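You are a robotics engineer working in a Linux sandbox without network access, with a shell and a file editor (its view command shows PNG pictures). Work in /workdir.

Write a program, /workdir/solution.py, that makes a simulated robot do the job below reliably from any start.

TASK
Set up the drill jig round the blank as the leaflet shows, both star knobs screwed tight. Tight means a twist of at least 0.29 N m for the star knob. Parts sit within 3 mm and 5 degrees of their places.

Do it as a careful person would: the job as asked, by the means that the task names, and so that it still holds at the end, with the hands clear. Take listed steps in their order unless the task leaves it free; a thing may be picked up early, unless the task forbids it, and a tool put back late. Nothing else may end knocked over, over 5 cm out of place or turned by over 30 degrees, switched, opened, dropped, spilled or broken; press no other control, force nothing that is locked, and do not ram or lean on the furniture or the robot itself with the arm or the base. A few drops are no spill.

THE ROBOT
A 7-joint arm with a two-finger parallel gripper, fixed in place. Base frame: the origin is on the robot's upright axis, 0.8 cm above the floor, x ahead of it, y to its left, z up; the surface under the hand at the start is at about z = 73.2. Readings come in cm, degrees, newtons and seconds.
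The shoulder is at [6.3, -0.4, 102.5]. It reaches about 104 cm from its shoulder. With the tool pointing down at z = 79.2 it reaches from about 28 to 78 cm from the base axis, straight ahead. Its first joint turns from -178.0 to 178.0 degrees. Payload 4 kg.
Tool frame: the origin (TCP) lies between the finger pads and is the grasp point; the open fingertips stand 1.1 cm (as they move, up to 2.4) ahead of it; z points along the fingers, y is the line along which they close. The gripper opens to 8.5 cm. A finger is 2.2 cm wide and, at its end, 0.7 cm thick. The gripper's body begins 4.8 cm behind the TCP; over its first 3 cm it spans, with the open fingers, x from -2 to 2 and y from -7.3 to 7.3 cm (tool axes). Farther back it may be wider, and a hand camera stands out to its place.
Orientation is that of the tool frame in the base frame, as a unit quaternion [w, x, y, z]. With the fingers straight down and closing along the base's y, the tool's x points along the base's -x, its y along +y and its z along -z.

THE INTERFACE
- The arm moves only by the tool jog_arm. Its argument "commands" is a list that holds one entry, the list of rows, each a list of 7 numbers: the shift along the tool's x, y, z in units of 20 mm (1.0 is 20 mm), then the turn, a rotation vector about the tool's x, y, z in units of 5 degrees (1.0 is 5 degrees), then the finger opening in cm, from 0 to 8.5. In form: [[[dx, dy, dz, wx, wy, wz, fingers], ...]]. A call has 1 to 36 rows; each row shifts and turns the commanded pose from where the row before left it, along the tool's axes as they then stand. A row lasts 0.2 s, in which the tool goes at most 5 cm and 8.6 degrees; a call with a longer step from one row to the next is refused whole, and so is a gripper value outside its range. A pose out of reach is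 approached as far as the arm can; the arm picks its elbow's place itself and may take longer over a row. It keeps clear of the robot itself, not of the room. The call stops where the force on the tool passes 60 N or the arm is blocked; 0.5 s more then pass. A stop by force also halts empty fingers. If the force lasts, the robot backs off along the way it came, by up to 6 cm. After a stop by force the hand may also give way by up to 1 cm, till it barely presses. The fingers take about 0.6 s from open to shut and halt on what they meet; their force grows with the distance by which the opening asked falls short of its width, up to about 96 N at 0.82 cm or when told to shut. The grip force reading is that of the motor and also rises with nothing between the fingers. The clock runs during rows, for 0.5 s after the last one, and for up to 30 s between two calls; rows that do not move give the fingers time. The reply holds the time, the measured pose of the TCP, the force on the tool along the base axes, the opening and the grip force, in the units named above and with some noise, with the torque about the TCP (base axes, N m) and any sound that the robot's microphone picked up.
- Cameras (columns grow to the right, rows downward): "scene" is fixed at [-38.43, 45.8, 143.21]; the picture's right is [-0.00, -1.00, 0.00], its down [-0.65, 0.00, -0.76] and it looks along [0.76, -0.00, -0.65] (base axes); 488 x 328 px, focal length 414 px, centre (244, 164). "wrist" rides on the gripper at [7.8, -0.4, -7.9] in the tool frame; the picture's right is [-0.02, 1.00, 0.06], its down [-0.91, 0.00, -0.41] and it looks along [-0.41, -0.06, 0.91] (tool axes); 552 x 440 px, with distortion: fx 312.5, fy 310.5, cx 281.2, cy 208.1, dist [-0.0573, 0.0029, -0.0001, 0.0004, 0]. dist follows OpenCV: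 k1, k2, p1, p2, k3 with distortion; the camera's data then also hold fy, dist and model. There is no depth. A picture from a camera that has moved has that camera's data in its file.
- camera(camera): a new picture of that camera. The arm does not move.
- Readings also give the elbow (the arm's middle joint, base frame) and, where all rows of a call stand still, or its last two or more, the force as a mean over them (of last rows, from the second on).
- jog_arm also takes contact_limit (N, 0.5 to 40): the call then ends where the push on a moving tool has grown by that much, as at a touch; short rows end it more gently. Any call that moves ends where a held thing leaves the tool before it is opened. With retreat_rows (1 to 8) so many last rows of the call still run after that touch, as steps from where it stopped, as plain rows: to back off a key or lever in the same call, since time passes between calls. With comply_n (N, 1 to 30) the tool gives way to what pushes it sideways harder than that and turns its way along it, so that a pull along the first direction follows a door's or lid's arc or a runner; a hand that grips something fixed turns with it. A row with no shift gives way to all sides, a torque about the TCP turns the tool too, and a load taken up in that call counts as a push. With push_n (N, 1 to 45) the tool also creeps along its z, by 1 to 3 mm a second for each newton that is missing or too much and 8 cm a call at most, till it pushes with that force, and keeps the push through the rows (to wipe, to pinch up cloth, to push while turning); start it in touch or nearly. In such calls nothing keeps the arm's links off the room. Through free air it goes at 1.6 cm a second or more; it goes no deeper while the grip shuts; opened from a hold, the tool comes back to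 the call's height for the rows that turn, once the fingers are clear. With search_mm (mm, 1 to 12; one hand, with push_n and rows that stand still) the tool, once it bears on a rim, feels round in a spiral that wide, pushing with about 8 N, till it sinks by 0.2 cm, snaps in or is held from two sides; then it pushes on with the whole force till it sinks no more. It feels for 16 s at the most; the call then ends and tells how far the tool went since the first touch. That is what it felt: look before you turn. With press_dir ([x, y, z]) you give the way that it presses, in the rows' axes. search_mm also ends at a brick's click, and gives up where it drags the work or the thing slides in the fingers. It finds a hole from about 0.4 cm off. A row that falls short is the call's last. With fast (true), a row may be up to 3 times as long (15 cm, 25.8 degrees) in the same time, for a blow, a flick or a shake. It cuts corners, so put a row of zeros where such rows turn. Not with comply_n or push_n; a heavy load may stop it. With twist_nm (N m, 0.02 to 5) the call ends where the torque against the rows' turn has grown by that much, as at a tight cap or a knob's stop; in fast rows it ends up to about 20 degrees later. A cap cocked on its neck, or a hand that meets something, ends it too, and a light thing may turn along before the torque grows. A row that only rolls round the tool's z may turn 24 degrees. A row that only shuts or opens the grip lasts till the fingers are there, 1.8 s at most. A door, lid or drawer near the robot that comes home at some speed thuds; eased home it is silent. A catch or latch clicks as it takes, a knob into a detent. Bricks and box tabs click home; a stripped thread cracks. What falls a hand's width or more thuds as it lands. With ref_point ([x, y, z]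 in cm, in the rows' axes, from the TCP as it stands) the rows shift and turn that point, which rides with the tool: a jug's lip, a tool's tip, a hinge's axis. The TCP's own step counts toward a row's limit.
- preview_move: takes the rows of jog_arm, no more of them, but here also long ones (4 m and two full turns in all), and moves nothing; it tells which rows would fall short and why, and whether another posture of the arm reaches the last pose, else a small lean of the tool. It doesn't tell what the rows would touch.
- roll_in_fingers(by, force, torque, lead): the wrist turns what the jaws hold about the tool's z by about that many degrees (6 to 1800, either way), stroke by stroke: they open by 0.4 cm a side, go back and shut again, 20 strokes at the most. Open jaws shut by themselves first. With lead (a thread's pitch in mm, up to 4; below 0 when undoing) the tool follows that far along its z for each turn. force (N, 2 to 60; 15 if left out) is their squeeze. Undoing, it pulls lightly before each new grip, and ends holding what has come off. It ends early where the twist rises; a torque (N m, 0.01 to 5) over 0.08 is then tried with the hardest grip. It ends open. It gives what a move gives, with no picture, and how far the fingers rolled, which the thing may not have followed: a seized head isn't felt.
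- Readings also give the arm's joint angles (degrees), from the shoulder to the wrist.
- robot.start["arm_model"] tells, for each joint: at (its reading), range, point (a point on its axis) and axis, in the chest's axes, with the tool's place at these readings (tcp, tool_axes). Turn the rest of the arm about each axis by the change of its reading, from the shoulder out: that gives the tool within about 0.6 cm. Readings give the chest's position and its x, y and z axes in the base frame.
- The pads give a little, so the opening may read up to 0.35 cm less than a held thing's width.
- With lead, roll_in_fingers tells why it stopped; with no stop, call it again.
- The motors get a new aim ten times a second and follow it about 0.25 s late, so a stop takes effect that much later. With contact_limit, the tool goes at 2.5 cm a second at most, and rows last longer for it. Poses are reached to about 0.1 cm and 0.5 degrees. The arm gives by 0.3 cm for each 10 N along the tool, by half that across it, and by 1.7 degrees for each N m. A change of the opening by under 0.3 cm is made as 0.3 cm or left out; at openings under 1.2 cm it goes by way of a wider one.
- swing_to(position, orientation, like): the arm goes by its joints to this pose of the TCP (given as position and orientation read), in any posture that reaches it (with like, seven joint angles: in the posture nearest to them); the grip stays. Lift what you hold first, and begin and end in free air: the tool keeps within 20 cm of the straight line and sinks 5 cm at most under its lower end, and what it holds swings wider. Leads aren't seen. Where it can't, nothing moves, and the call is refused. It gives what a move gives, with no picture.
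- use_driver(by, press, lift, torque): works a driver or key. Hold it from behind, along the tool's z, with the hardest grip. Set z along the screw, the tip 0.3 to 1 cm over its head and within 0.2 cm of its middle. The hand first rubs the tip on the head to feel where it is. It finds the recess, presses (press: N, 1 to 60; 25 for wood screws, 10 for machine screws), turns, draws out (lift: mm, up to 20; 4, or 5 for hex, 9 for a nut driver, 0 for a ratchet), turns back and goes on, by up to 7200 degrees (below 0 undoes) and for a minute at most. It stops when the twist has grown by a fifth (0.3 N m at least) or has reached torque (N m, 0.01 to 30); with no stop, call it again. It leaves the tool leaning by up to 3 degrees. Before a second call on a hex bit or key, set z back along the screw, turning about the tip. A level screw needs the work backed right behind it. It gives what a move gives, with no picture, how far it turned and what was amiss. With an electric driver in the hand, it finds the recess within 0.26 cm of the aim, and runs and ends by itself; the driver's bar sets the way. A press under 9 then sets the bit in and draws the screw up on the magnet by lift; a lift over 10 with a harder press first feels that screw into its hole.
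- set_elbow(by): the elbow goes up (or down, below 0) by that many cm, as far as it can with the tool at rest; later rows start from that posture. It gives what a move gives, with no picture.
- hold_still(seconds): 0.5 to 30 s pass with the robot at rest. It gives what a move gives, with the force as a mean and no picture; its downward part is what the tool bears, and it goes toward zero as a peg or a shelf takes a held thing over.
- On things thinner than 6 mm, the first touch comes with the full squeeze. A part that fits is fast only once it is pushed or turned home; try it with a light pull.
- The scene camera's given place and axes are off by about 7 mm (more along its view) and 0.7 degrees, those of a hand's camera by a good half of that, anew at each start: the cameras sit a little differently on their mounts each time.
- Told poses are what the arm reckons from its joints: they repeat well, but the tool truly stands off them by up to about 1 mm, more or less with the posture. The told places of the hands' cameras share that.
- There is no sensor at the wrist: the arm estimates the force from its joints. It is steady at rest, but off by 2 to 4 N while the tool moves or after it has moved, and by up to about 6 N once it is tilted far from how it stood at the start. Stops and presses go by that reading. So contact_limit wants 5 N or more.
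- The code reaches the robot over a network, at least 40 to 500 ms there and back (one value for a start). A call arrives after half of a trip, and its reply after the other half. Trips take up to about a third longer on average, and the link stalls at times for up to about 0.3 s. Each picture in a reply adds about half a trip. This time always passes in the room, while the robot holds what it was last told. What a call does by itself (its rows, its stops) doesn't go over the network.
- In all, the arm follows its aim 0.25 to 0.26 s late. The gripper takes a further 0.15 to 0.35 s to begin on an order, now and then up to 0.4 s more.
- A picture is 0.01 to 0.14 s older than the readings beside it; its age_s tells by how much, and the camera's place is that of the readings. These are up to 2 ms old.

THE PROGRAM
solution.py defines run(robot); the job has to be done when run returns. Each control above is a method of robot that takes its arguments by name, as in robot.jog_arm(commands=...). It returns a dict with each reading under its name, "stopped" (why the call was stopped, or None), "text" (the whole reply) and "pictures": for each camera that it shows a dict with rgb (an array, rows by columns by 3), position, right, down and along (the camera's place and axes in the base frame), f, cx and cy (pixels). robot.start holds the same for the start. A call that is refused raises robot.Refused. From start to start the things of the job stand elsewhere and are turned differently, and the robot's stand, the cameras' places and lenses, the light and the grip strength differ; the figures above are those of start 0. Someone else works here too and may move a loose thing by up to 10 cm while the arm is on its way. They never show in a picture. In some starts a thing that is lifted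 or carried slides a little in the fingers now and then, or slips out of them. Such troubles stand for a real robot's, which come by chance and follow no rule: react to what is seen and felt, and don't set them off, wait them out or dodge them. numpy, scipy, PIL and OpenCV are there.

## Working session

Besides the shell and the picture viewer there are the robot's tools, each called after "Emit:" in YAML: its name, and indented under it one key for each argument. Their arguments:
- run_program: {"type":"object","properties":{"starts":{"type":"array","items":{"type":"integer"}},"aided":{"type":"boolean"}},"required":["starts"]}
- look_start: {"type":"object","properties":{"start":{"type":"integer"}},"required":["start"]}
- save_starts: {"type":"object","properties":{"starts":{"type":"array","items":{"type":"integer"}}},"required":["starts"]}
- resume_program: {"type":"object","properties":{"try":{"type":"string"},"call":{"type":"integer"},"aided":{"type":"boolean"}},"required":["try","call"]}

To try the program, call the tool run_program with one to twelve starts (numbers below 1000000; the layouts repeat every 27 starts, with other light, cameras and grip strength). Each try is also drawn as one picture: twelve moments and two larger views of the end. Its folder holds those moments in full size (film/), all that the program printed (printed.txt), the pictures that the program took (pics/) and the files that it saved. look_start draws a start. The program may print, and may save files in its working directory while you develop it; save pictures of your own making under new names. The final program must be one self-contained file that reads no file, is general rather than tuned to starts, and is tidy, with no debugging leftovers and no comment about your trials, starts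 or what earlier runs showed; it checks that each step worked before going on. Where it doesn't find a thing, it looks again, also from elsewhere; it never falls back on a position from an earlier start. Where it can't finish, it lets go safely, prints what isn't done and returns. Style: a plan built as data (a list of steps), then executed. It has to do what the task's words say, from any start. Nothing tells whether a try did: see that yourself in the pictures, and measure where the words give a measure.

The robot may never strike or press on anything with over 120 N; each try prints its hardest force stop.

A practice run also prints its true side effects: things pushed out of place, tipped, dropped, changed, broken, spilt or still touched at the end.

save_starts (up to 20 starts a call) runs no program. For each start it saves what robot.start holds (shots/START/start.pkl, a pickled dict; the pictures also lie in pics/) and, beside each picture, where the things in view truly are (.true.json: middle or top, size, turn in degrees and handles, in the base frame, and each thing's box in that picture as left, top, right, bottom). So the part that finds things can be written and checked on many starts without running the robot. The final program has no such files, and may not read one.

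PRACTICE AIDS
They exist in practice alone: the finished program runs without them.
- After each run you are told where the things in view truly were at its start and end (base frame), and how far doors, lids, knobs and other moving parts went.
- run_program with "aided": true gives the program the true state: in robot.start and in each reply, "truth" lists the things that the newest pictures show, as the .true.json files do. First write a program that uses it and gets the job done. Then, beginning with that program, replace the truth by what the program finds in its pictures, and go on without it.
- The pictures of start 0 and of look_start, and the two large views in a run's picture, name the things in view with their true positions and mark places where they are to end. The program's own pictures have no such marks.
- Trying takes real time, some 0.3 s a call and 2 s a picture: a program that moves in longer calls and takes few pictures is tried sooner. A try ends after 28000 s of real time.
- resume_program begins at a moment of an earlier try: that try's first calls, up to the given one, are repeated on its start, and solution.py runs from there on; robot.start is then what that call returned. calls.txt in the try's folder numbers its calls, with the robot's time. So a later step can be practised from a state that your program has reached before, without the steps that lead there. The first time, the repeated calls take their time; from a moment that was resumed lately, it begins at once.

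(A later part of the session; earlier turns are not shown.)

View /tmp/a.png

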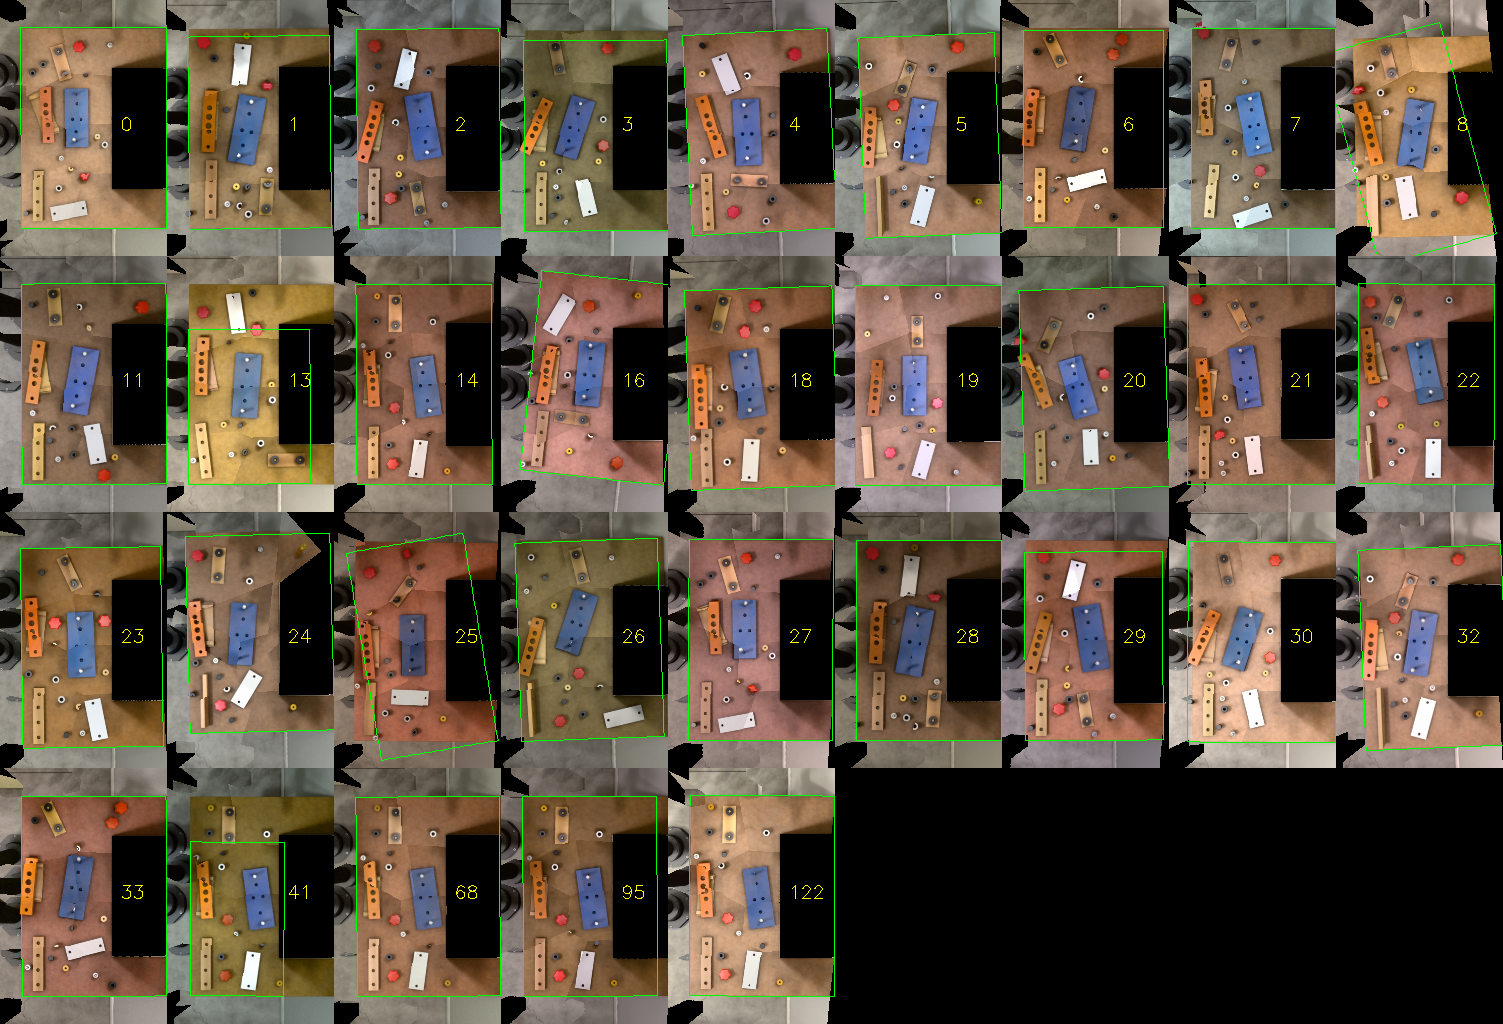

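```bash
cd /workdir && cat src/a_head.py && cat src/b_vision.py
```

```text
"""Set up the drill jig round the blank as the leaflet shows, both star knobs screwed tight.

The hand camera is calibrated on the jig base, the table is surveyed, and each step of PLAN is
then fetched, aligned by sight, put in by feel and checked. Units: cm, degrees, N.
"""
from contextlib import suppress
from copy import copy
from dataclasses import dataclass, replace
from functools import cache, cached_property
from itertools import combinations, product

import cv2
import numpy as np
from scipy import ndimage
from scipy.optimize import least_squares
from scipy.spatial.transform import Rotation


@dataclass(frozen=True, eq=False)
class Kind:
    """A part's shape at scale 1; z counts up from its foot."""
    name: str
    tints: tuple        # the ranges of its face's colour, see tint()
    face: float         # height of its broad top face
    drums: tuple = ()   # upright cylinders: x, radius, foot, top
    block: tuple = ()   # length, width, height
    holes: tuple = ()   # in the face: x, y, radius
    lobes: float = 0    # depth of the six notches round the last drum
    width: float = 0    # between the pads
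    low: float = 0      # how far down the fingertips reach
    rest: float = 0     # the height of the stand that it may be kept on

    @property
    def head(self):
        """Its widest drum."""
        return max(self.drums, key=lambda drum: drum[1])


BLUE = ((-2, -.2), (-2, -.1), (-2, 2))
RED = ((.6, 3), (-.4, 3), (-2, 2))
ORANGE = ((.35, .8), (.3, 3), (-.2, 2))
GOLD = ((0, .45), (.4, 4), (-.6, 2))
STEEL = ((-.15, .15), (-.15, .15), (-.4, 2))
DARK = ((-.15, .15), (-.2, .15), (-3, .1))
BLACK = ((-.15, .15), (-.2, .15), (-3, -.65))

BASE = Kind("jig base", BLUE, 1.8, ((-9, .5, 1.8, 7.3), (9, .5, 1.8, 7.3)), (22.4, 9, 1.8),
            ((-5.6, 0, .565), (5.6, 0, .565), (0, -1.7, .565), (0, 1.7, .565)))
BUTTON = Kind("rest button", BLACK, 2.3, ((0, .46, 0, 1.1), (0, .885, 1.1, 2.3)),
              width=1.78, low=1.4)
PIN = Kind("locating pin", STEEL, 2.3, ((0, .48, 0, 1.1), (0, .885, 1.1, 2.3), (0, .38, 2.3, 3.25)),
           width=1.78, low=1.4)
BLANK = Kind("blank", STEEL, 1.2, block=(13.6, 5.4, 1.2), holes=((-5.6, 0, .425), (5.6, 0, .425)),
             width=5.4, low=.25)
SPACER = Kind("spacer", STEEL, 3, ((0, 1.1, 0, 3),), holes=((0, 0, .55),), width=2.2, low=1.4)
PLATE = Kind("bush plate", ORANGE, 1, block=(21.2, 4, 1),
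             holes=((-9, 0, .545), (-4.2, 0, .785), (-1.4, 0, .935),
                    (1.4, 0, .935), (4.2, 0, .785), (9, 0, .545)), width=4, low=.2, rest=1.15)
GOLD_BUSH = Kind("gold bush", GOLD, 2.3, ((0, .73, 0, 1.2), (0, 1.05, 1.2, 2.3)),
                 holes=((0, 0, .28),), width=2.08, low=1.5)
BLACK_BUSH = Kind("black bush", BLACK, 2.3, ((0, .88, 0, 1.2), (0, 1.2, 1.2, 2.3)),
                  holes=((0, 0, .45),), width=2.38, low=1.5)
WASHER = Kind("washer", DARK, .5, ((0, 1.4, 0, .5),), holes=((0, 0, .53),), width=2.8, low=-.2, rest=1.5)
KNOB = Kind("star knob", RED, 2.9, ((0, 1, 0, 1.75), (0, 2.03, 1.75, 2.9)), lobes=.33,
            width=3.96, low=1.55)


@dataclass(frozen=True, eq=False)
class Step:
    """One part put in its place, in the frame of the base at scale 1."""
    panel: int          # the leaflet's picture
    kind: Kind
    seat: tuple         # where the part's foot ends
    entry: float        # how far above the seat it first meets its hole, pin or stud
    press_fit: bool = False
    screw: bool = False


PLAN = [
    Step(2, BUTTON, (0, 1.7, .7), 1.1),
    Step(2, BUTTON, (0, -1.7, .7), 1.1),
    Step(3, PIN, (-5.6, 0, .7), 1.1, press_fit=True),
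    Step(3, PIN, (5.6, 0, .7), 1.1, press_fit=True),
    Step(4, BLANK, (0, 0, 3), 1),
    Step(5, SPACER, (-9, 0, 1.8), 5.5),
    Step(5, SPACER, (9, 0, 1.8), 5.5),
    Step(6, PLATE, (0, 0, 4.8), 2.5),
    Step(7, GOLD_BUSH, (-4.2, 0, 4.6), 1.2),
    Step(7, GOLD_BUSH, (4.2, 0, 4.6), 1.2),
    Step(7, BLACK_BUSH, (-1.4, 0, 4.6), 1.2),
    Step(7, BLACK_BUSH, (1.4, 0, 4.6), 1.2),
    Step(8, WASHER, (-9, 0, 5.8), 1.5),
    Step(8, WASHER, (9, 0, 5.8), 1.5),
    Step(9, KNOB, (-9, 0, 6.3), 1, screw=True),
    Step(9, KNOB, (9, 0, 6.3), 1, screw=True),
]

TABLE_GUESS = 74.0      # only aims the first pictures
WIDE = 8.5              # the gripper's full opening
BEVEL = .04             # by which a round face looks smaller than its drum
CHAMFER = .89, .89, 1.085   # scales the star's rim to the edge that shows on its near side
SNUG, TIGHT = .2, .35   # N m; the task asks for 0.29
PITCH = 1.5             # of the studs' thread, mm
UP = np.array([0., 0., 1.])


class Trouble(Exception):
    """A step did not go as it should."""


# ---------------------------------------------------------------- geometry

def wrap(angle, period=360):
    return (angle + period / 2) % period - period / 2


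def turn(vector):
    return Rotation.from_rotvec(vector, degrees=True).as_matrix()


def rot_z(angle):
    c, s = np.cos(np.radians(angle)), np.sin(np.radians(angle))
    return np.array([[c, -s, 0], [s, c, 0], [0, 0, 1]])


def arccos(cosine):
    return np.degrees(np.arccos(np.clip(cosine, -1, 1)))


def heading(vector):
    return np.degrees(np.arctan2(vector[1], vector[0]))


def norm(vectors):
    return np.linalg.norm(vectors, axis=-1)


def tip_reach(opening):
    """How far the fingertips stand ahead of the TCP."""
    return 1.1 + 5.5 * (np.sqrt(1 - ((opening / 2 - .5) / 5.715) ** 2) - .754)


def ring(centre, radius, lobes=0.):
    """Points of a level circle, each followed by its tangent."""
    a = np.linspace(0, 2 * np.pi, int(12 + 24 * radius), endpoint=False)
    out = np.stack([np.cos(a), np.sin(a), 0 * a], 1)
    r = radius - lobes * (1 - np.cos(6 * a[:, None])) / 2
    along = r * np.cross(UP, out) - 3 * lobes * np.sin(6 * a[:, None]) * out
    return np.hstack([centre + r * out, along / norm(along)[:, None]])


def segment(a, b, gap=.3):
    """Points of a straight edge, each followed by its tangent."""
    a, b = np.array(a, float), np.array(b, float)
    count = max(2, int(norm(b - a) / gap))
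    share = (np.arange(count)[:, None] + 1) / (count + 1)
    return np.hstack([a + (b - a) * share, np.tile((b - a) / norm(b - a), (count, 1))])


def slab(start, way, low, high):
    """Where lines enter and leave the space between two planes."""
    way = np.where(np.abs(way) < 1e-9, 1e-9, way)
    a, b = (low - start) / way, (high - start) / way
    return np.minimum(a, b), np.maximum(a, b)


@dataclass
class Pose:
    """A place and attitude of the tool."""
    at: np.ndarray
    axes: np.ndarray

    def world(self, points):
        return self.at + points @ self.axes.T

    def local(self, points):
        return (points - self.at) @ self.axes

    def raised(self, height):
        return Pose(self.at + height * UP, self.axes)

    def backed(self, distance):
        return Pose(self.at - distance * self.axes[:, 2], self.axes)

    def take(self, body):
        """A body of the room in the tool's frame."""
        return replace(body, at=self.local(body.at), axes=self.axes.T @ body.axes)

    def carry(self, body):
        """A body of the tool's frame in the room."""
        return replace(body, at=self.world(body.at), axes=self.axes @ body.axes)


@dataclass(eq=False)
class Body:
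    """A part at some place."""
    kind: Kind
    at: np.ndarray
    axes: np.ndarray
    scale: float
    match: float = 0.       # the share of its outline that the pictures confirm
    endwise: bool = False   # whether the fingers take it by its two ends
    play: float = 1.3       # between it and the open fingers

    @property
    def yaw(self):
        return heading(self.axes[:, 0])

    @property
    def tip(self):
        """Its angle from upright."""
        return round(arccos(self.axes[2, 2]), 1)

    @property
    def size(self):
        """How far it reaches from its middle."""
        return norm(self.skin() - self.middle).max()

    @property
    def top(self):
        return self.world(self.kind.face * UP)

    @property
    def middle(self):
        return self.world(self.kind.face / 2 * UP)

    @property
    def width(self):
        return (self.kind.drums[-1][-1] if self.endwise else self.kind.width) * self.scale

    @property
    def opening(self):
        """The opening of the fingers that go round it."""
        return self.width + self.play

    def world(self, points):
        return self.at + self.scale * np.asarray(points, float) @ self.axes.T

    def local(self, points):
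< truncated lines 277-644 >
...):
    """Find the camera's error and the base from (view, base as that view alone shows it) pairs."""
    marks = np.array([[x, y, BASE.face] for x in (-9, 0, 9) for y in (-4, 4)])
    first = replace(sights[0][1], axes=rot_z(sights[0][1].yaw))
    targets = [view.project(base.world(marks * ([1, 1, 1] if base.axes[:, 0] @ first.axes[:, 0] > 0 else [-1, -1, 1])))
               for view, base in sights]

    def apply(x):
        mount.set_error(x[5:])
        return first.moved(np.array([*x[:3], 0, 0, *x[3:5]]), np.eye(3))

    def misses(x):
        points = apply(x).world(marks)
        return np.concatenate([(view.project(points) - target).ravel()
                               for (view, _), target in zip(sights, targets)] + [x[5:]])

    base = apply(least_squares(misses, np.zeros(11), loss="soft_l1", x_scale="jac").x)
    return fit(base, [view for view, _ in sights], [1, 1, 1, 0, 0, 2, .05], (5, 4, 3, 2), mount=mount)


def find_leaflet(views, base, outward):
    """Find the leaflet behind the base by the steps from table to white at its lower edge and its sides."""
    def rise(grid):
        """The mean step in whiteness at each inner column of a grid of points."""
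        white = np.ma.stack([np.ma.array(np.log(view.colours(pixels).min(-1).clip(0) + 20), mask=~view.sees(pixels))
                             for view in views for pixels in [view.project(grid)]])
        steps = (white[..., 2:] - white[..., :-2]).clip(-.6, .6).mean(0).filled(0).mean(0)
        return np.pad(ndimage.uniform_filter1d(steps, 3), 1)

    def lower_edge(yaw):
        chart, height = Chart(base.at + 16 * rot_z(yaw)[:, 0], rot_z(yaw), 13, 17, .2), base.at[2] + .8
        steps = rise(chart.points[::3] + height * UP)
        return steps.max(), yaw, chart.place(steps.argmax(), len(chart.points) / 2, height)

    yaw = max(map(lower_edge, outward + np.arange(-45, 46, 2.5)))[1]
    strength, yaw, foot = max(map(lower_edge, yaw + np.arange(-2, 2.1, .5)))
    if strength < .12:
        return None
    sides = np.arange(-36, 36, .2)
    steps = rise(Leaflet(foot, rot_z(yaw), 0).grid(np.arange(.5, 10, .5), sides))
    pairs = (steps[:, None] - steps) * (np.abs(sides - sides[:, None] - 43) < 6)
    right, left = sides[list(np.unravel_index(pairs.argmax(), pairs.shape))]
    return Leaflet(foot + rot_z(yaw)[:, 1] * (right + left) / 2, rot_z(yaw), (left - right) / 2)


def tint(colours):
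    """Logarithms of red to green, of green to blue and of the brightness."""
    colours = colours.clip(0) + 8
    logs = np.log(colours)
    return np.stack([logs[..., 0] - logs[..., 1], logs[..., 1] - logs[..., 2], np.log(colours.mean(-1))], -1)


class Table:
    """The table's colour, taken round the base, and the rectangle that this colour fills."""

    def __init__(self, views, chart, base):
        spots = np.vstack([base.world(ring(np.zeros(3), r)[:, :3] * [2, 1, 1]) for r in (7.5, 8.5)])
        self.tint = np.median(tint(np.vstack([view.sample(spots) for view in views])), 0)[:2]
        votes = sum(seen * np.sign(.15 - norm(tint(image)[..., :2] - self.tint))
                    for image, seen in (chart.lay(view, base.at[2]) for view in views))
        labels, _ = ndimage.label(ndimage.binary_opening(votes > 0, iterations=3))
        cells = np.argwhere((labels > 0) & (np.bincount(labels.ravel())[labels] > 100 / chart.cell ** 2))
        centre, sides, angle = cv2.minAreaRect(np.float32(cells[:, ::-1]))
        self.at, self.axes = chart.place(*centre, base.at[2]), chart.axes @ rot_z(angle)
        self.half = np.array(sides) * chart.cell / 2

    def margin(self, points):
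        """How far inside its edge points lie."""
        return (self.half - np.abs((points - self.at) @ self.axes[:, :2])).min(-1)

    def border(self):
        corners = self.at + np.array([[-1, -1], [1, -1], [1, 1], [-1, 1]]) * self.half @ self.axes[:, :2].T
        return np.vstack([np.linspace(corners[i - 1], corners[i], 30) for i in range(4)])


def colour_miss(body, views, table):
    """How far a body is from its kind's colour. Faces glint, so a wall counts more for the brightness."""
    kind, tints = body.kind, []
    for view in views:
        if kind.block:
            face = wall = np.array([[x, y, 1] for x in np.linspace(-.4, .4, 9) for y in (-.35, .35)]) * kind.block
        else:
            face = ring(kind.face * UP, .36 * kind.width)[:, :3]
            wall = [rot_z(heading(body.local(view.eye)) + angle) @ [.45 * kind.width, 0, max(kind.face - .6, .2)]
                    for angle in range(-40, 41, 10)]
            if abs((view.eye - body.top) @ body.axes[:, 2]) < .6 * norm(view.eye - body.top):
                face = wall
        ground = tint(view.sample(np.vstack([ring(body.at, r + kind.width / 2)[:, :3] for r in (3, 7)])))
        ground = ground[norm(ground[:, :2] - table.tint) < .15]
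        face, wall = (tint(view.sample(body.world(spots))) for spots in (face, wall))
        if len(face) > 6 and len(wall) and len(ground) > 12:
            face, wall, ground = (np.median(samples, 0) for samples in (face, wall, ground))
            tints.append([*face[:2], (face[2] + 2 * wall[2]) / 3 - ground[2]])
    if not tints:
        return 1.
    seen = np.median(tints, 0)
    return norm([2, 2, 1] * (seen - seen.clip(*np.transpose(kind.tints))))


def candidates(chart, field, model, count, allowed=True):
    """The places where a standing part's face fits the edge field best."""
    yaws = np.arange(0, 180, 1.5) if model.kind.block else np.arange(0, 60, 10) if model.kind.lobes else [0]
    score, yaw = chart.match_face(field, model, yaws)
    peaks = np.argwhere((score == ndimage.maximum_filter(score, int(2 / chart.cell))) & (score > .3) & allowed)
    peaks = sorted(peaks, key=lambda cell: -score[tuple(cell)])[:count]
    return [replace(model, at=chart.place(column, row, model.at[2]), axes=rot_z(yaw[row, column]))
            for row, column in peaks]


def confirm(body, views, table, rise=0.):
    """Fit a candidate in the nearest views and rate it by its outline and its colour."""
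    rim = body.world(body.face_edges()[:, :3])
    views = sorted((view for view in views if view.sees(view.project(rim)).mean() > .4),
                   key=lambda view: norm(view.eye - body.at))[:3]
    spin = 3 if body.kind.block or body.kind.lobes else 0
    body = fit(body, views, [.5, .5, rise, 0, 0, spin], (4, 3, 2))
    matches = [fit(body, [view], [.15, .15], (2, 2)).match for view in views]
    return replace(body, match=np.mean(matches or 0) - .6 * colour_miss(body, views, table))


def find_parts(views, chart, base, table, wanted):
    """The standing parts of the wanted kinds; where kinds compete for a place, the best fit wins."""
    fields, found = {}, []
    for large in (True, False):
        taken = [body.distance(chart.points + body.middle[2] * UP) for body in [base, *found]]
        allowed, rated = np.min(taken, 0) > .6, []
        for kind in (kind for kind in dict.fromkeys(wanted) if bool(kind.block) == large):
            for lift in {0, kind.rest}:
                model = replace(base, kind=kind, at=base.at + lift * UP, axes=np.eye(3))
                level = kind.face + lift
                if level not in fields:
                    fields[level] = chart.edge_field(views, model.top[2])
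                rated += [confirm(body, views, table, .3 if kind.rest else 0)
                          for body in candidates(chart, fields[level], model, 3 if large else 12, allowed)]
        for body in sorted(rated, key=lambda body: -body.match):
            spare = sum(other.kind is body.kind for other in found) < wanted.count(body.kind)
            if spare and body.match > .5 and all(norm((other.at - body.at)[:2]) > 1.5 for other in found):
                found.append(body)
    return found


def strange_pixels(view, bodies, table):
    """The pixels over the table that show neither the table nor a known thing."""
    def cover(points):
        hull = cv2.convexHull(view.project(points).round().astype(np.int32))
        return cv2.fillConvexPoly(0 * view.clear, hull, 1) & view.clear > 0

    def like_most(region, shade):
        usual = np.median(colours[region], 0) if region.any() else np.ones(3)
        return region & (colours @ usual > .992 * lengths * norm(usual)) & (lengths > shade * norm(usual))

    colours, strange = view.image + 8, cover(table.border())
    lengths = norm(colours)
    strange &= ~like_most(strange, 0)
    for body in bodies:
        if body.kind.block:
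            strange &= ~like_most(cover(body.skin()), .5 if body.kind is BLANK else 0)
        for x, r, foot, top in body.kind.drums:
            strange &= ~cover(body.world(np.vstack([ring((x, 0, z), r + .4)[:, :3] for z in (foot, top + .3)])))
    return strange


def spot_colour(model, views, chart, bodies, table):
    """The places, best first, where a kind's colour shows on an unknown thing."""
    spots = np.array([chart.points[::3, ::3] + (model.at[2] + height) * UP for height in np.arange(.5, 8.1, .75)])
    total = count = 0
    for view in views:
        tints = tint(view.image)
        tints[..., 2] -= np.median(tints[..., 2][view.clear > 0])
        misses = np.abs(tints - tints.clip(*np.transpose(model.kind.tints)))
        alike = (strange_pixels(view, bodies, table) & (norm(misses[..., :2]) < .06)) * np.exp(-2 * misses[..., 2])
        share = cv2.GaussianBlur(np.float32(alike), (0, 0), .4 * model.size * view.focal[0] / (view.eye - model.at)[2])
        pixels = view.project(spots)
        total, count = total + view.sees(pixels) * lookup(share, pixels), count + view.sees(pixels)
    score = total / np.maximum(count, 2) * (1 - .03 * (spots[..., 2] - model.at[2]))
    peaks = (score == ndimage.maximum_filter(score, (23, 9, 9))) & (score > .03)
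    return list(spots[peaks][np.argsort(-score[peaks])])


def attitudes(kind):
    """Attitudes that sample the ways in which a part may have come to rest."""
    if kind.block:
        return Rotation.from_euler("ZYX", list(product(range(0, 180, 6), range(-28, 29, 14), (-25, 0, 25))), True).as_matrix()
    return [rot_z(yaw) @ turn([0, tip, 0]) @ rot_z(spin)
            for tip in range(0, 181 if len(kind.drums) > 1 else 91, 18)
            for yaw in np.linspace(0, 360, int(1 + 20 * np.sin(np.radians(tip))), endpoint=False)
            for spin in ((0, 30) if kind.lobes else (0,))]


def match_attitudes(model, ways, spots, views):
    """For each way that a part may lie, the spot where its outline fits the views best; the best first."""
    fields, found, centre = [], [], spots.mean(0)
    for view in views:
        origin, zoom = view.project(centre), (2.5 if model.kind.block else 7) * norm(view.eye - centre) / view.focal[0]
        cells = (zoom * (view.project(spots) - origin)).round().astype(int)
        half = np.abs(cells).max() + 40
        warp = np.column_stack([zoom * np.eye(2), half - zoom * origin])
        field = [cv2.warpAffine(cv2.GaussianBlur(plane, (0, 0), .5 / zoom), warp, (2 * half + 1,) * 2) for plane in view.edges]
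        fields.append((view, origin, zoom, field, (cells[:, 1] + half, cells[:, 0] + half)))
    count = np.maximum(sum(view.sees(view.project(spots)) for view in views), 2)
    for axes in ways:
        body, score = model.posed(centre, axes), 0
        for view, origin, zoom, field, cells in fields:
            edges = body.outline(view.eye)
            pixels, ahead = (view.project(body.world(edges[:, :3] + step * edges[:, 3:])) for step in (0, .01))
            score = score + correlate(field, zoom * (pixels - origin), ahead - pixels)[cells]
        score = score / count * (spots[:, 2] + body.skin()[:, 2].min() - centre[2] > model.at[2] - .4)
        found.append(replace(body.posed(spots[score.argmax()], axes), match=score.max()))
    return sorted(found, key=lambda body: -body.match)


def stem_excess(pin, views):
    """By how much more steel shows at a lying pin's stem than at its tip, which is thinner."""
    excess = 0
    for view in views:
        sight = pin.local(view.eye)
        across = np.outer(np.linspace(-.9, .9, 37), rot_z(heading(sight))[:, 1])
        for sign in (-1, 1):
            strips = np.array([across + (1.7 - sign * along) * UP for along in np.linspace(1.05, 1.5, 6)])
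            white = view.colours(view.project(pin.world(strips))).min(-1)
            excess += sign * (white - np.percentile(white, 35)).clip(0).mean() * max(0, .5 - abs(sight[2]) / norm(sight))
    return excess


def find_fallen(model, centre, views, table, others, tries):
    """The best fit of a part in any attitude round a place; the model stands on the table."""
    spots = centre + (np.indices((21, 21, 21)).reshape(3, -1).T / 10 - 1) * (np.array([1.2, 1.2, 2.2]) + model.size / 3)
    views = sorted(views, key=lambda view: (not view.sees(view.project(centre)), norm(view.eye - centre)))[:3]
    others = [other for other in others if other.distance(centre) < model.size + 6]
    kind, best = model.kind, replace(model, match=0.)
    slack, reaches = [.5, .5, .5, 12, 12, 12 * bool(kind.block or kind.lobes)], (10, 6, 3, 2) if kind.block else (5, 3, 2)
    found = [fit(body, views, slack, reaches, others, body.axes)
             for body in match_attitudes(model, attitudes(kind), spots, views)[:tries]]
    if kind is PIN:     # its bright flanks show too little to tell its slope, so lying flat is favoured
        spots = spots[::21] * [1, 1, 0] + (model.at[2] + model.width / 2) * UP
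        ways = [rot_z(yaw) @ turn([0, 90, 0]) for yaw in range(0, 360, 10)]
        found += [fit(body, views, [.5, .5, .03, 0, 0, 12], reaches, others)
                  for body in match_attitudes(model, ways, spots, views)[:tries]]
    for body in found:
        unhidden = [view for view in views if all(other.hides(body.skin(), view.eye, 0).mean() < .4 for other in others)]
        body.match -= .6 * colour_miss(body, unhidden or views, table)
        if kind is PIN:
            body.match += np.clip(stem_excess(body, views) / 100, -.06, .06) + .08 * (body.tip == 90)
        if body.match > best.match and body.skin()[:, 2].min() > model.at[2] - .5 and not any(o.cuts(body) for o in others):
            best = body
    return best


def find_clutter(views, chart, bodies, table):
    """Points on the edges of unknown things, at every height at which the views agree on them."""
    views, points = [view.without(bodies) for view in views], []
    apart = np.min([body.distance(chart.points + body.top[2] * UP) for body in bodies
                    if body.at[2] < table.at[2] + .7], 0) > 1.1
    for height in np.arange(.4, 3.7, .4):
        cells = np.hypot(*chart.edge_field(views, table.at[2] + height)) > .55
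        labels, _ = ndimage.label(cells & apart & (table.margin(chart.points) > 1.2 + height / 2), np.ones((3, 3)))
        cells = (labels > 0) & (np.bincount(labels.ravel())[labels] > 20)
        points.append(chart.points[cells][::4] + (table.at[2] + height) * UP)
    return np.vstack(points)
```

```bash
cd /workdir && sed -n 228,420p src/a_head.py; sed -n 1,235p src/b_vision.py
```

```text
    def width(self):
        return (self.kind.drums[-1][-1] if self.endwise else self.kind.width) * self.scale

    @property
    def opening(self):
        """The opening of the fingers that go round it."""
        return self.width + self.play

    def world(self, points):
        return self.at + self.scale * np.asarray(points, float) @ self.axes.T

    def local(self, points):
        return (points - self.at) @ self.axes / self.scale

    def posed(self, middle, axes):
        return replace(self, at=middle - self.scale * self.kind.face / 2 * axes[:, 2], axes=axes)

    def flipped(self):
        """The body turned end for end about its head."""
        _, _, foot, top = self.kind.head
        return replace(self, at=self.world((foot + top) * UP), axes=self.axes * [1, -1, -1])

    def moved(self, change, frame):
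        """The body shifted, turned about the middle of its face and scaled, in a frame's axes."""
        axes, scale = turn(frame @ change[3:6]) @ self.axes, self.scale + change[6]
        at = self.top + frame @ change[:3] - scale * self.kind.face * axes[:, 2]
        return replace(self, at=at, axes=axes, scale=scale)

    def face_edges(self):
        kind = self.kind
        edges = [ring((x, y, kind.face), r) for x, y, r in kind.holes]
        edges += [ring((x, 0, top), r - BEVEL, kind.lobes) for x, r, _, top in kind.drums if top == kind.face]
        if kind.block:
            corners = np.array([[-.5, -.5, 1], [.5, -.5, 1], [.5, .5, 1], [-.5, .5, 1]]) * kind.block
            edges += [segment(corners[i - 1], corners[i], .5) for i in range(4)]
        return np.vstack(edges)

    def skin(self):
        """Points on its edges and broad faces, in the room."""
        kind = self.kind
        points = [ring((x, 0, z), r)[::2, :3] for x, r, foot, top in kind.drums
                  for z in np.linspace(foot, top, 2 + int((top - foot) / 1.8))]
        if kind.block:
            length, width, height = kind.block
            points.append(list(product(np.linspace(-length / 2, length / 2, int(1.3 * length)),
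                                       np.linspace(-width / 2, width / 2, int(1.3 * width)), (0, height))))
        return self.world(np.vstack(points))

    def outline(self, eye):
        """The edges that show from an eye point, in the body's own frame."""
        edges = [self.face_edges()]
        if self.kind.lobes:
            edges[0][edges[0][:, :2] @ self.local(eye)[:2] > 0, :3] *= CHAMFER
        if not self.kind.block:
            edges += [ring((0, 0, 0), r) for _, _, r in self.kind.holes]
        for x, r, foot, top in () if self.kind.block else self.kind.drums:
            lobes = self.kind.lobes if top == self.kind.face else 0
            edges.append(ring((x, 0, top if top > self.kind.face else foot), r, lobes))
            sight = self.local(eye) - [x, 0, 0]
            if norm(sight[:2]) > 3 * r and not lobes:
                for side in (-1, 1):
                    out = r * rot_z(heading(sight) + side * np.degrees(np.arccos(r / norm(sight[:2]))))[:, 0]
                    edges.append(segment(out + [x, 0, foot], out + [x, 0, top], .2))
        edges = np.vstack(edges)
        rays = self.local(eye) - edges[:, :3]
        spread = np.diff(np.cumsum(norm(np.cross(rays, edges[:, 3:])) / norm(rays)).round(), prepend=0) > 0
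        return edges[spread & ~self.hides(self.world(edges[:, :3]), eye, -.02)]

    def hides(self, points, eye, margin):
        """Which points the body, grown by a margin, hides from an eye point."""
        start = self.local(points)
        way = self.local(eye) - start
        hidden = np.zeros(len(start), bool)
        if self.kind.block:
            size = np.array(self.kind.block)
            near, far = slab(start, way, size * [-.5, -.5, 0] - margin, size * [.5, .5, 1] + margin)
            hidden |= np.maximum(near.max(1), 0) < np.minimum(far.min(1), 1)
        for x, r, foot, top in self.kind.drums:
            r += margin - (self.kind.lobes if margin < 0 and top == self.kind.face else 0)
            flat, speed = start[:, :2] - [x, 0], (way[:, :2] ** 2).sum(1) + 1e-9
            closest = -(flat * way[:, :2]).sum(1) / speed
            half = np.sqrt(np.maximum(closest ** 2 - ((flat ** 2).sum(1) - r * r) / speed, 0))
            near, far = slab(start[:, 2], way[:, 2], foot - margin, top + margin)
            hidden |= np.maximum(near, closest - half).clip(0) < np.minimum(far, closest + half).clip(None, 1)
        return hidden

    def distance(self, points):
        """How far points lie outside the body."""
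        p = self.local(points)
        gaps = [np.maximum(norm(p[..., :2] - [x, 0]) - r, np.maximum(p[..., 2] - top, foot - p[..., 2]))
                for x, r, foot, top in self.kind.drums]
        if self.kind.block:
            half = np.array(self.kind.block) / 2
            gaps.append((np.abs(p - half * UP) - half).max(-1))
        return self.scale * np.min(gaps, 0)

    def cuts(self, other):
        """Whether another body lies partly inside this one, other than in a hole."""
        points = other.skin()
        inside = self.distance(points) < -.35
        for x, y, r in self.kind.holes:
            inside &= norm(self.local(points)[:, :2] - [x, y]) > r + .2
        return inside.sum() > 3 or norm(self.middle - other.middle) < .8


@dataclass
class Leaflet:
    """The leaflet's wedge: x points behind its lower edge, y along it from the middle."""
    at: np.ndarray
    axes: np.ndarray
    half: float

    def grid(self, ups, sides):
        """Points on its face, which leans back."""
        return self.at + np.array([[[.51 * up, side, .86 * up] for side in sides] for up in ups]) @ self.axes.T

    @cached_property
    def points(self):
        """Points all over its face and its two side walls."""
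        face = self.grid(np.arange(0, 34, 1.3), np.linspace(-self.half, self.half, 34))
        walls = [edge - drop * UP for edge in face[:, [0, -1]] for drop in np.arange(.7, edge[0, 2] - self.at[2], .7)]
        return np.vstack([*face, *walls])


# ---------------------------------------------------------------- pictures

def tool_pose(reading):
    w, x, y, z = reading["orientation"]
    return Pose(np.array(reading["position"], float), Rotation.from_quat([x, y, z, w]).as_matrix())


def camera_pose(picture):
    axes = np.array([picture["right"], picture["down"], picture["along"]]).T
    return np.array(picture["position"], float), Rotation.from_matrix(axes).as_matrix()


def lookup(plane, pixels):
    columns, rows = (pixels[..., i].round().clip(0, plane.shape[1 - i] - 1).astype(int) for i in (0, 1))
    return plane[rows, columns]


def edge_vectors(image):
    """A picture's edges as vectors of their doubled angle, up to 1 long."""
    dx, dy = (cv2.Sobel(image, cv2.CV_32F, i, 1 - i, scale=1 / 8) for i in (1, 0))
    xx, yy, xy = (np.einsum("ijk,ijk->ij", a, b) for a, b in ((dx, dx), (dy, dy), (dx, dy)))
    return np.stack([xx - yy, 2 * xy]) / (xx + yy + 50)


def correlate(field, offsets, tangents):
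    """For each cell of a field of edge vectors: how well an outline round it fits."""
    half = int(np.abs(offsets).max()) + 1
    columns, rows = (offsets + half).round().astype(int).T
    doubled, score = 2 * np.radians(heading(tangents.T) + 90), 0
    for plane, values in zip(field, (np.cos(doubled), np.sin(doubled))):
        kernel = np.zeros((2 * half + 1,) * 2, np.float32)
        np.add.at(kernel, (rows, columns), values / len(offsets))
        score = score + cv2.filter2D(plane, -1, kernel, borderType=cv2.BORDER_CONSTANT)
    return score


class Mount:
    """The hand camera's told place on the tool, and its error (shift, turn) in the camera's axes."""

    def __init__(self, reading, picture):
        tool, (eye, axes) = tool_pose(reading), camera_pose(picture)
        self.at, self.axes = tool.local(eye), tool.axes.T @ axes
        self.set_error(np.zeros(6))

    def set_error(self, error):
        self.error, self.twist = error, turn(error[3:])


class View:
    """A picture with its camera; with a mount, one of the hand camera."""

    def __init__(self, picture, mount=None, opening=WIDE):
        self.image = cv2.GaussianBlur(np.asarray(picture["rgb"], np.float32), (0, 0), .8)
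        self.focal = np.array([picture["f"], picture.get("fy", picture["f"])])
        self.centre = np.array([picture["cx"], picture["cy"]])
        self.lens = picture.get("dist", np.zeros(5))
        self.told_eye, self.told_axes = camera_pose(picture)
        self.mount, self.opening = mount, opening
        self.clear = np.zeros(self.image.shape[:2], np.uint8)
        self.clear[3:-3, 3:-3] = 1
        if mount:
            axes = self.told_axes @ mount.axes.T
            self.tool = Pose(self.told_eye - axes @ mount.at, axes)
            self.mask_fingers()

    def mask(self, points):
        """Ignore the part of the picture that a convex thing covers."""
        cv2.fillConvexPoly(self.clear, cv2.convexHull(self.project(points).round().astype(np.int32)), 0)

    def without(self, bodies):
        view = copy(self)
        view.clear = self.clear.copy()
        for body in bodies:
            view.mask(body.skin())
        view.clear = cv2.erode(view.clear, np.ones((9, 9)))
        return view

    def mask_fingers(self):
        pad, tip = self.opening / 2, tip_reach(self.opening)
        slack = .1 if self.mount.error.any() else .6
        for side in (-1, 1):
            for half, thick, near, far in ((1.1, 1.2, 0, -4), (2, 3.2, -3.8, -8)):
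                box = np.array([[x * (half + slack), side * y, tip + z] for x in (-1, 1)
                                for y in (pad - slack, pad + thick + slack) for z in (near + slack, far)])
                self.mask(self.tool.world(box))

    @cached_property
    def edges(self):
        return edge_vectors(self.image) * self.clear

    @property
    def eye(self):
        return self.told_eye + self.told_axes @ self.mount.error[:3] if self.mount else self.told_eye

    def project(self, points):
        axes = self.told_axes @ self.mount.twist if self.mount else self.told_axes
        p = (points - self.eye) @ axes
        depth = np.maximum(p[..., 2], .5)
        x, y = p[..., 0] / depth, p[..., 1] / depth
        k1, k2, p1, p2, k3 = self.lens
        r2 = np.minimum(x * x + y * y, 2.5)
        gain = 1 + r2 * (k1 + r2 * (k2 + r2 * k3)) + 2 * (p1 * y + p2 * x)
        return np.stack([x * gain + p2 * r2, y * gain + p1 * r2], -1) * self.focal + self.centre

    def sees(self, pixels):
        """Whether pixels lie in the picture and are not masked."""
        return lookup(self.clear, pixels) > 0

    def colours(self, pixels):
        return cv2.remap(self.image, pixels.astype(np.float32), None, cv2.INTER_CUBIC,
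                         borderMode=cv2.BORDER_REPLICATE)

    def sample(self, points):
        """The colours of those points that are in sight."""
        pixels = self.project(points)
        return self.colours(pixels[None])[0][self.sees(pixels)]

    def seek_edges(self, points, tangents, reach):
        """For each edge point: its pixel, normal, distance to the picture's edge and that edge's weight."""
        pixels = self.project(points)
        along = self.project(points + .01 * tangents) - pixels
        normals = along[:, ::-1] * [1, -1] / (norm(along)[:, None] + 1e-12)
        steps = np.arange(-reach - 1.5, reach + 1.51, .5)
        profile = self.colours(pixels[:, None] + normals[:, None] * steps[:, None])
        slope = norm(profile[:, 2:] - profile[:, :-2])
        before, here, after, steps = slope[:, :-2], slope[:, 1:-1], slope[:, 2:], steps[2:-2]
        peak = (here >= before) & (here > after)
        best = (peak * np.sqrt(here) * np.exp(-.5 * (steps / reach) ** 2)).argmax(1)
        before, here, after, peak = (a[np.arange(len(best)), best] for a in (before, here, after, peak))
        offset = steps[best] + .25 * peak * (before - after) / np.minimum(before - 2 * here + after, -1e-6)
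        return pixels, normals, offset, peak * np.clip((here - 2) / 8, 0, 1)

    def finger_edges(self):
        """The pale side faces of the open fingers, as marks that are fixed to the tool."""
        edges, pad = [], self.opening / 2
        for side in (-1, 1):
            edges += [segment((1.1, side * (pad + y), -2), (1.1, side * (pad + y), .6)) for y in (.16, .68)]
            edges += [segment((1.1, side * (pad + .2), .75), (1.1, side * (pad + .64), .75), .1),
                      segment((1.1, side * (pad - .12), .75), (-1.1, side * (pad - .12), .75))]
        edges = np.vstack(edges)
        return self.tool.world(edges[:, :3]), edges[:, 3:] @ self.tool.axes.T


def fit(body, views, slack, reaches=(5, 3, 2), others=(), frame=np.eye(3), mount=None):
    """Move a body till its outline lies on the pictures' edges.

    slack tells how far it may shift (3), turn (3) and scale (1). Other bodies may hide it.
    With a mount, the camera's error is fitted too.
    """
    slack = np.concatenate([slack, np.zeros(7 - len(slack)), np.full(6, .7 if mount else 0.)])
    free, change = np.flatnonzero(slack), np.zeros(13)
    error, match = mount.error if mount else None, 0.

    def apply(trial):
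        if mount:
            mount.set_error(error + trial[7:])
        return body.moved(trial, frame)

    def pixels_of(trial):
        moved = apply(trial)
        return np.vstack([v.project(moved.world(p) if rides else p) for v, p, rides in marks])

    for reach in reaches:
        now, marks, found = apply(change), [], []
        for view in views:
            edges = now.outline(view.eye)
            points = now.world(edges[:, :3])
            seen = view.sees(view.project(points))
            for other in others:
                seen &= ~other.hides(points, view.eye, .12)
            if seen.sum() >= 12:
                marks.append((view, edges[seen, :3], True))
                found.append(view.seek_edges(points[seen], edges[seen, 3:] @ now.axes.T, reach))
            if mount:
                points, tangents = view.finger_edges()
                marks.append((view, points, False))
                found.append(view.seek_edges(points, tangents, reach))
        if not found:
            return replace(body, match=0.)
        pixels, normals, offsets, strengths = (np.concatenate(part) for part in zip(*found))
        slopes = np.stack([((pixels_of(change + 1e-4 * np.eye(13)[i]) - pixels) * normals).sum(1) / 1e-4
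                           for i in free], 1)
        step = np.zeros(len(free))
        for i in range(1, 9):
            weights = .3 * strengths / (1 + ((offsets - slopes @ step) / max(.5, reach / i)) ** 2)
            step = np.linalg.solve(slopes.T @ (slopes * weights[:, None]) + np.diag(slack[free] ** -2.),
                                   slopes.T @ (weights * offsets) - change[free] / slack[free] ** 2)
        change[free] += step
        match = np.mean(strengths * np.clip(1.35 - .65 * np.abs(offsets - slopes @ step), 0, 1))
    return replace(apply(change), match=match)


class Chart:
    """A level grid onto which pictures are laid, as if seen from straight above."""

    def __init__(self, centre, axes, depth, breadth, cell):
        xs, ys = np.meshgrid(np.arange(-depth, depth, cell), np.arange(-breadth, breadth, cell))
        self.points = np.dstack([xs, ys]) @ axes[:, :2].T + [*centre[:2], 0]
        self.axes, self.cell = axes, cell

    def place(self, column, row, height):
        return self.points[0, 0] + self.axes @ [column * self.cell, row * self.cell, height]

    def lay(self, view, height):
        pixels = view.project(self.points + height * UP)
        return view.colours(pixels), view.sees(pixels)

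    def edge_field(self, views, height):
        """The edges that the views agree on at a height."""
        laid = [self.lay(view, height) for view in views]
        count = np.maximum(sum(seen for _, seen in laid), 1.5)
        return (sum(edge_vectors(image) * seen for image, seen in laid) / count).astype(np.float32)

    def match_face(self, field, body, yaws):
        """For each cell: how well a body's face fits the edge field there, and at which yaw."""
        edges = body.face_edges() * body.scale / self.cell
        best, best_yaw = np.full(field.shape[1:], -1.), np.zeros(field.shape[1:])
        for yaw in yaws:
            score = correlate(field, edges[:, :3] @ rot_z(yaw)[:2].T, edges[:, 3:] @ rot_z(yaw)[:2].T)
            best_yaw[score > best] = yaw + heading(self.axes[:, 0])
            best = np.maximum(best, score)
        return best, best_yaw


# ---------------------------------------------------------------- finding things

def spot_base(view, chart, height):
    """The broadest blue patch of a picture as a base with its face at a height, or None."""
    image, seen = chart.lay(view, height)
    blueness = -tint(image)[..., :2].sum(-1) * seen
    deepest = ndimage.uniform_filter(blueness, int(5 / chart.cell)).max()
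    patch = blueness > max(.1, .35 * deepest)
    depth = ndimage.distance_transform_edt(ndimage.binary_closing(patch, iterations=int(.9 / chart.cell)))
    if depth.max() * chart.cell < 2.5:
        return None
```

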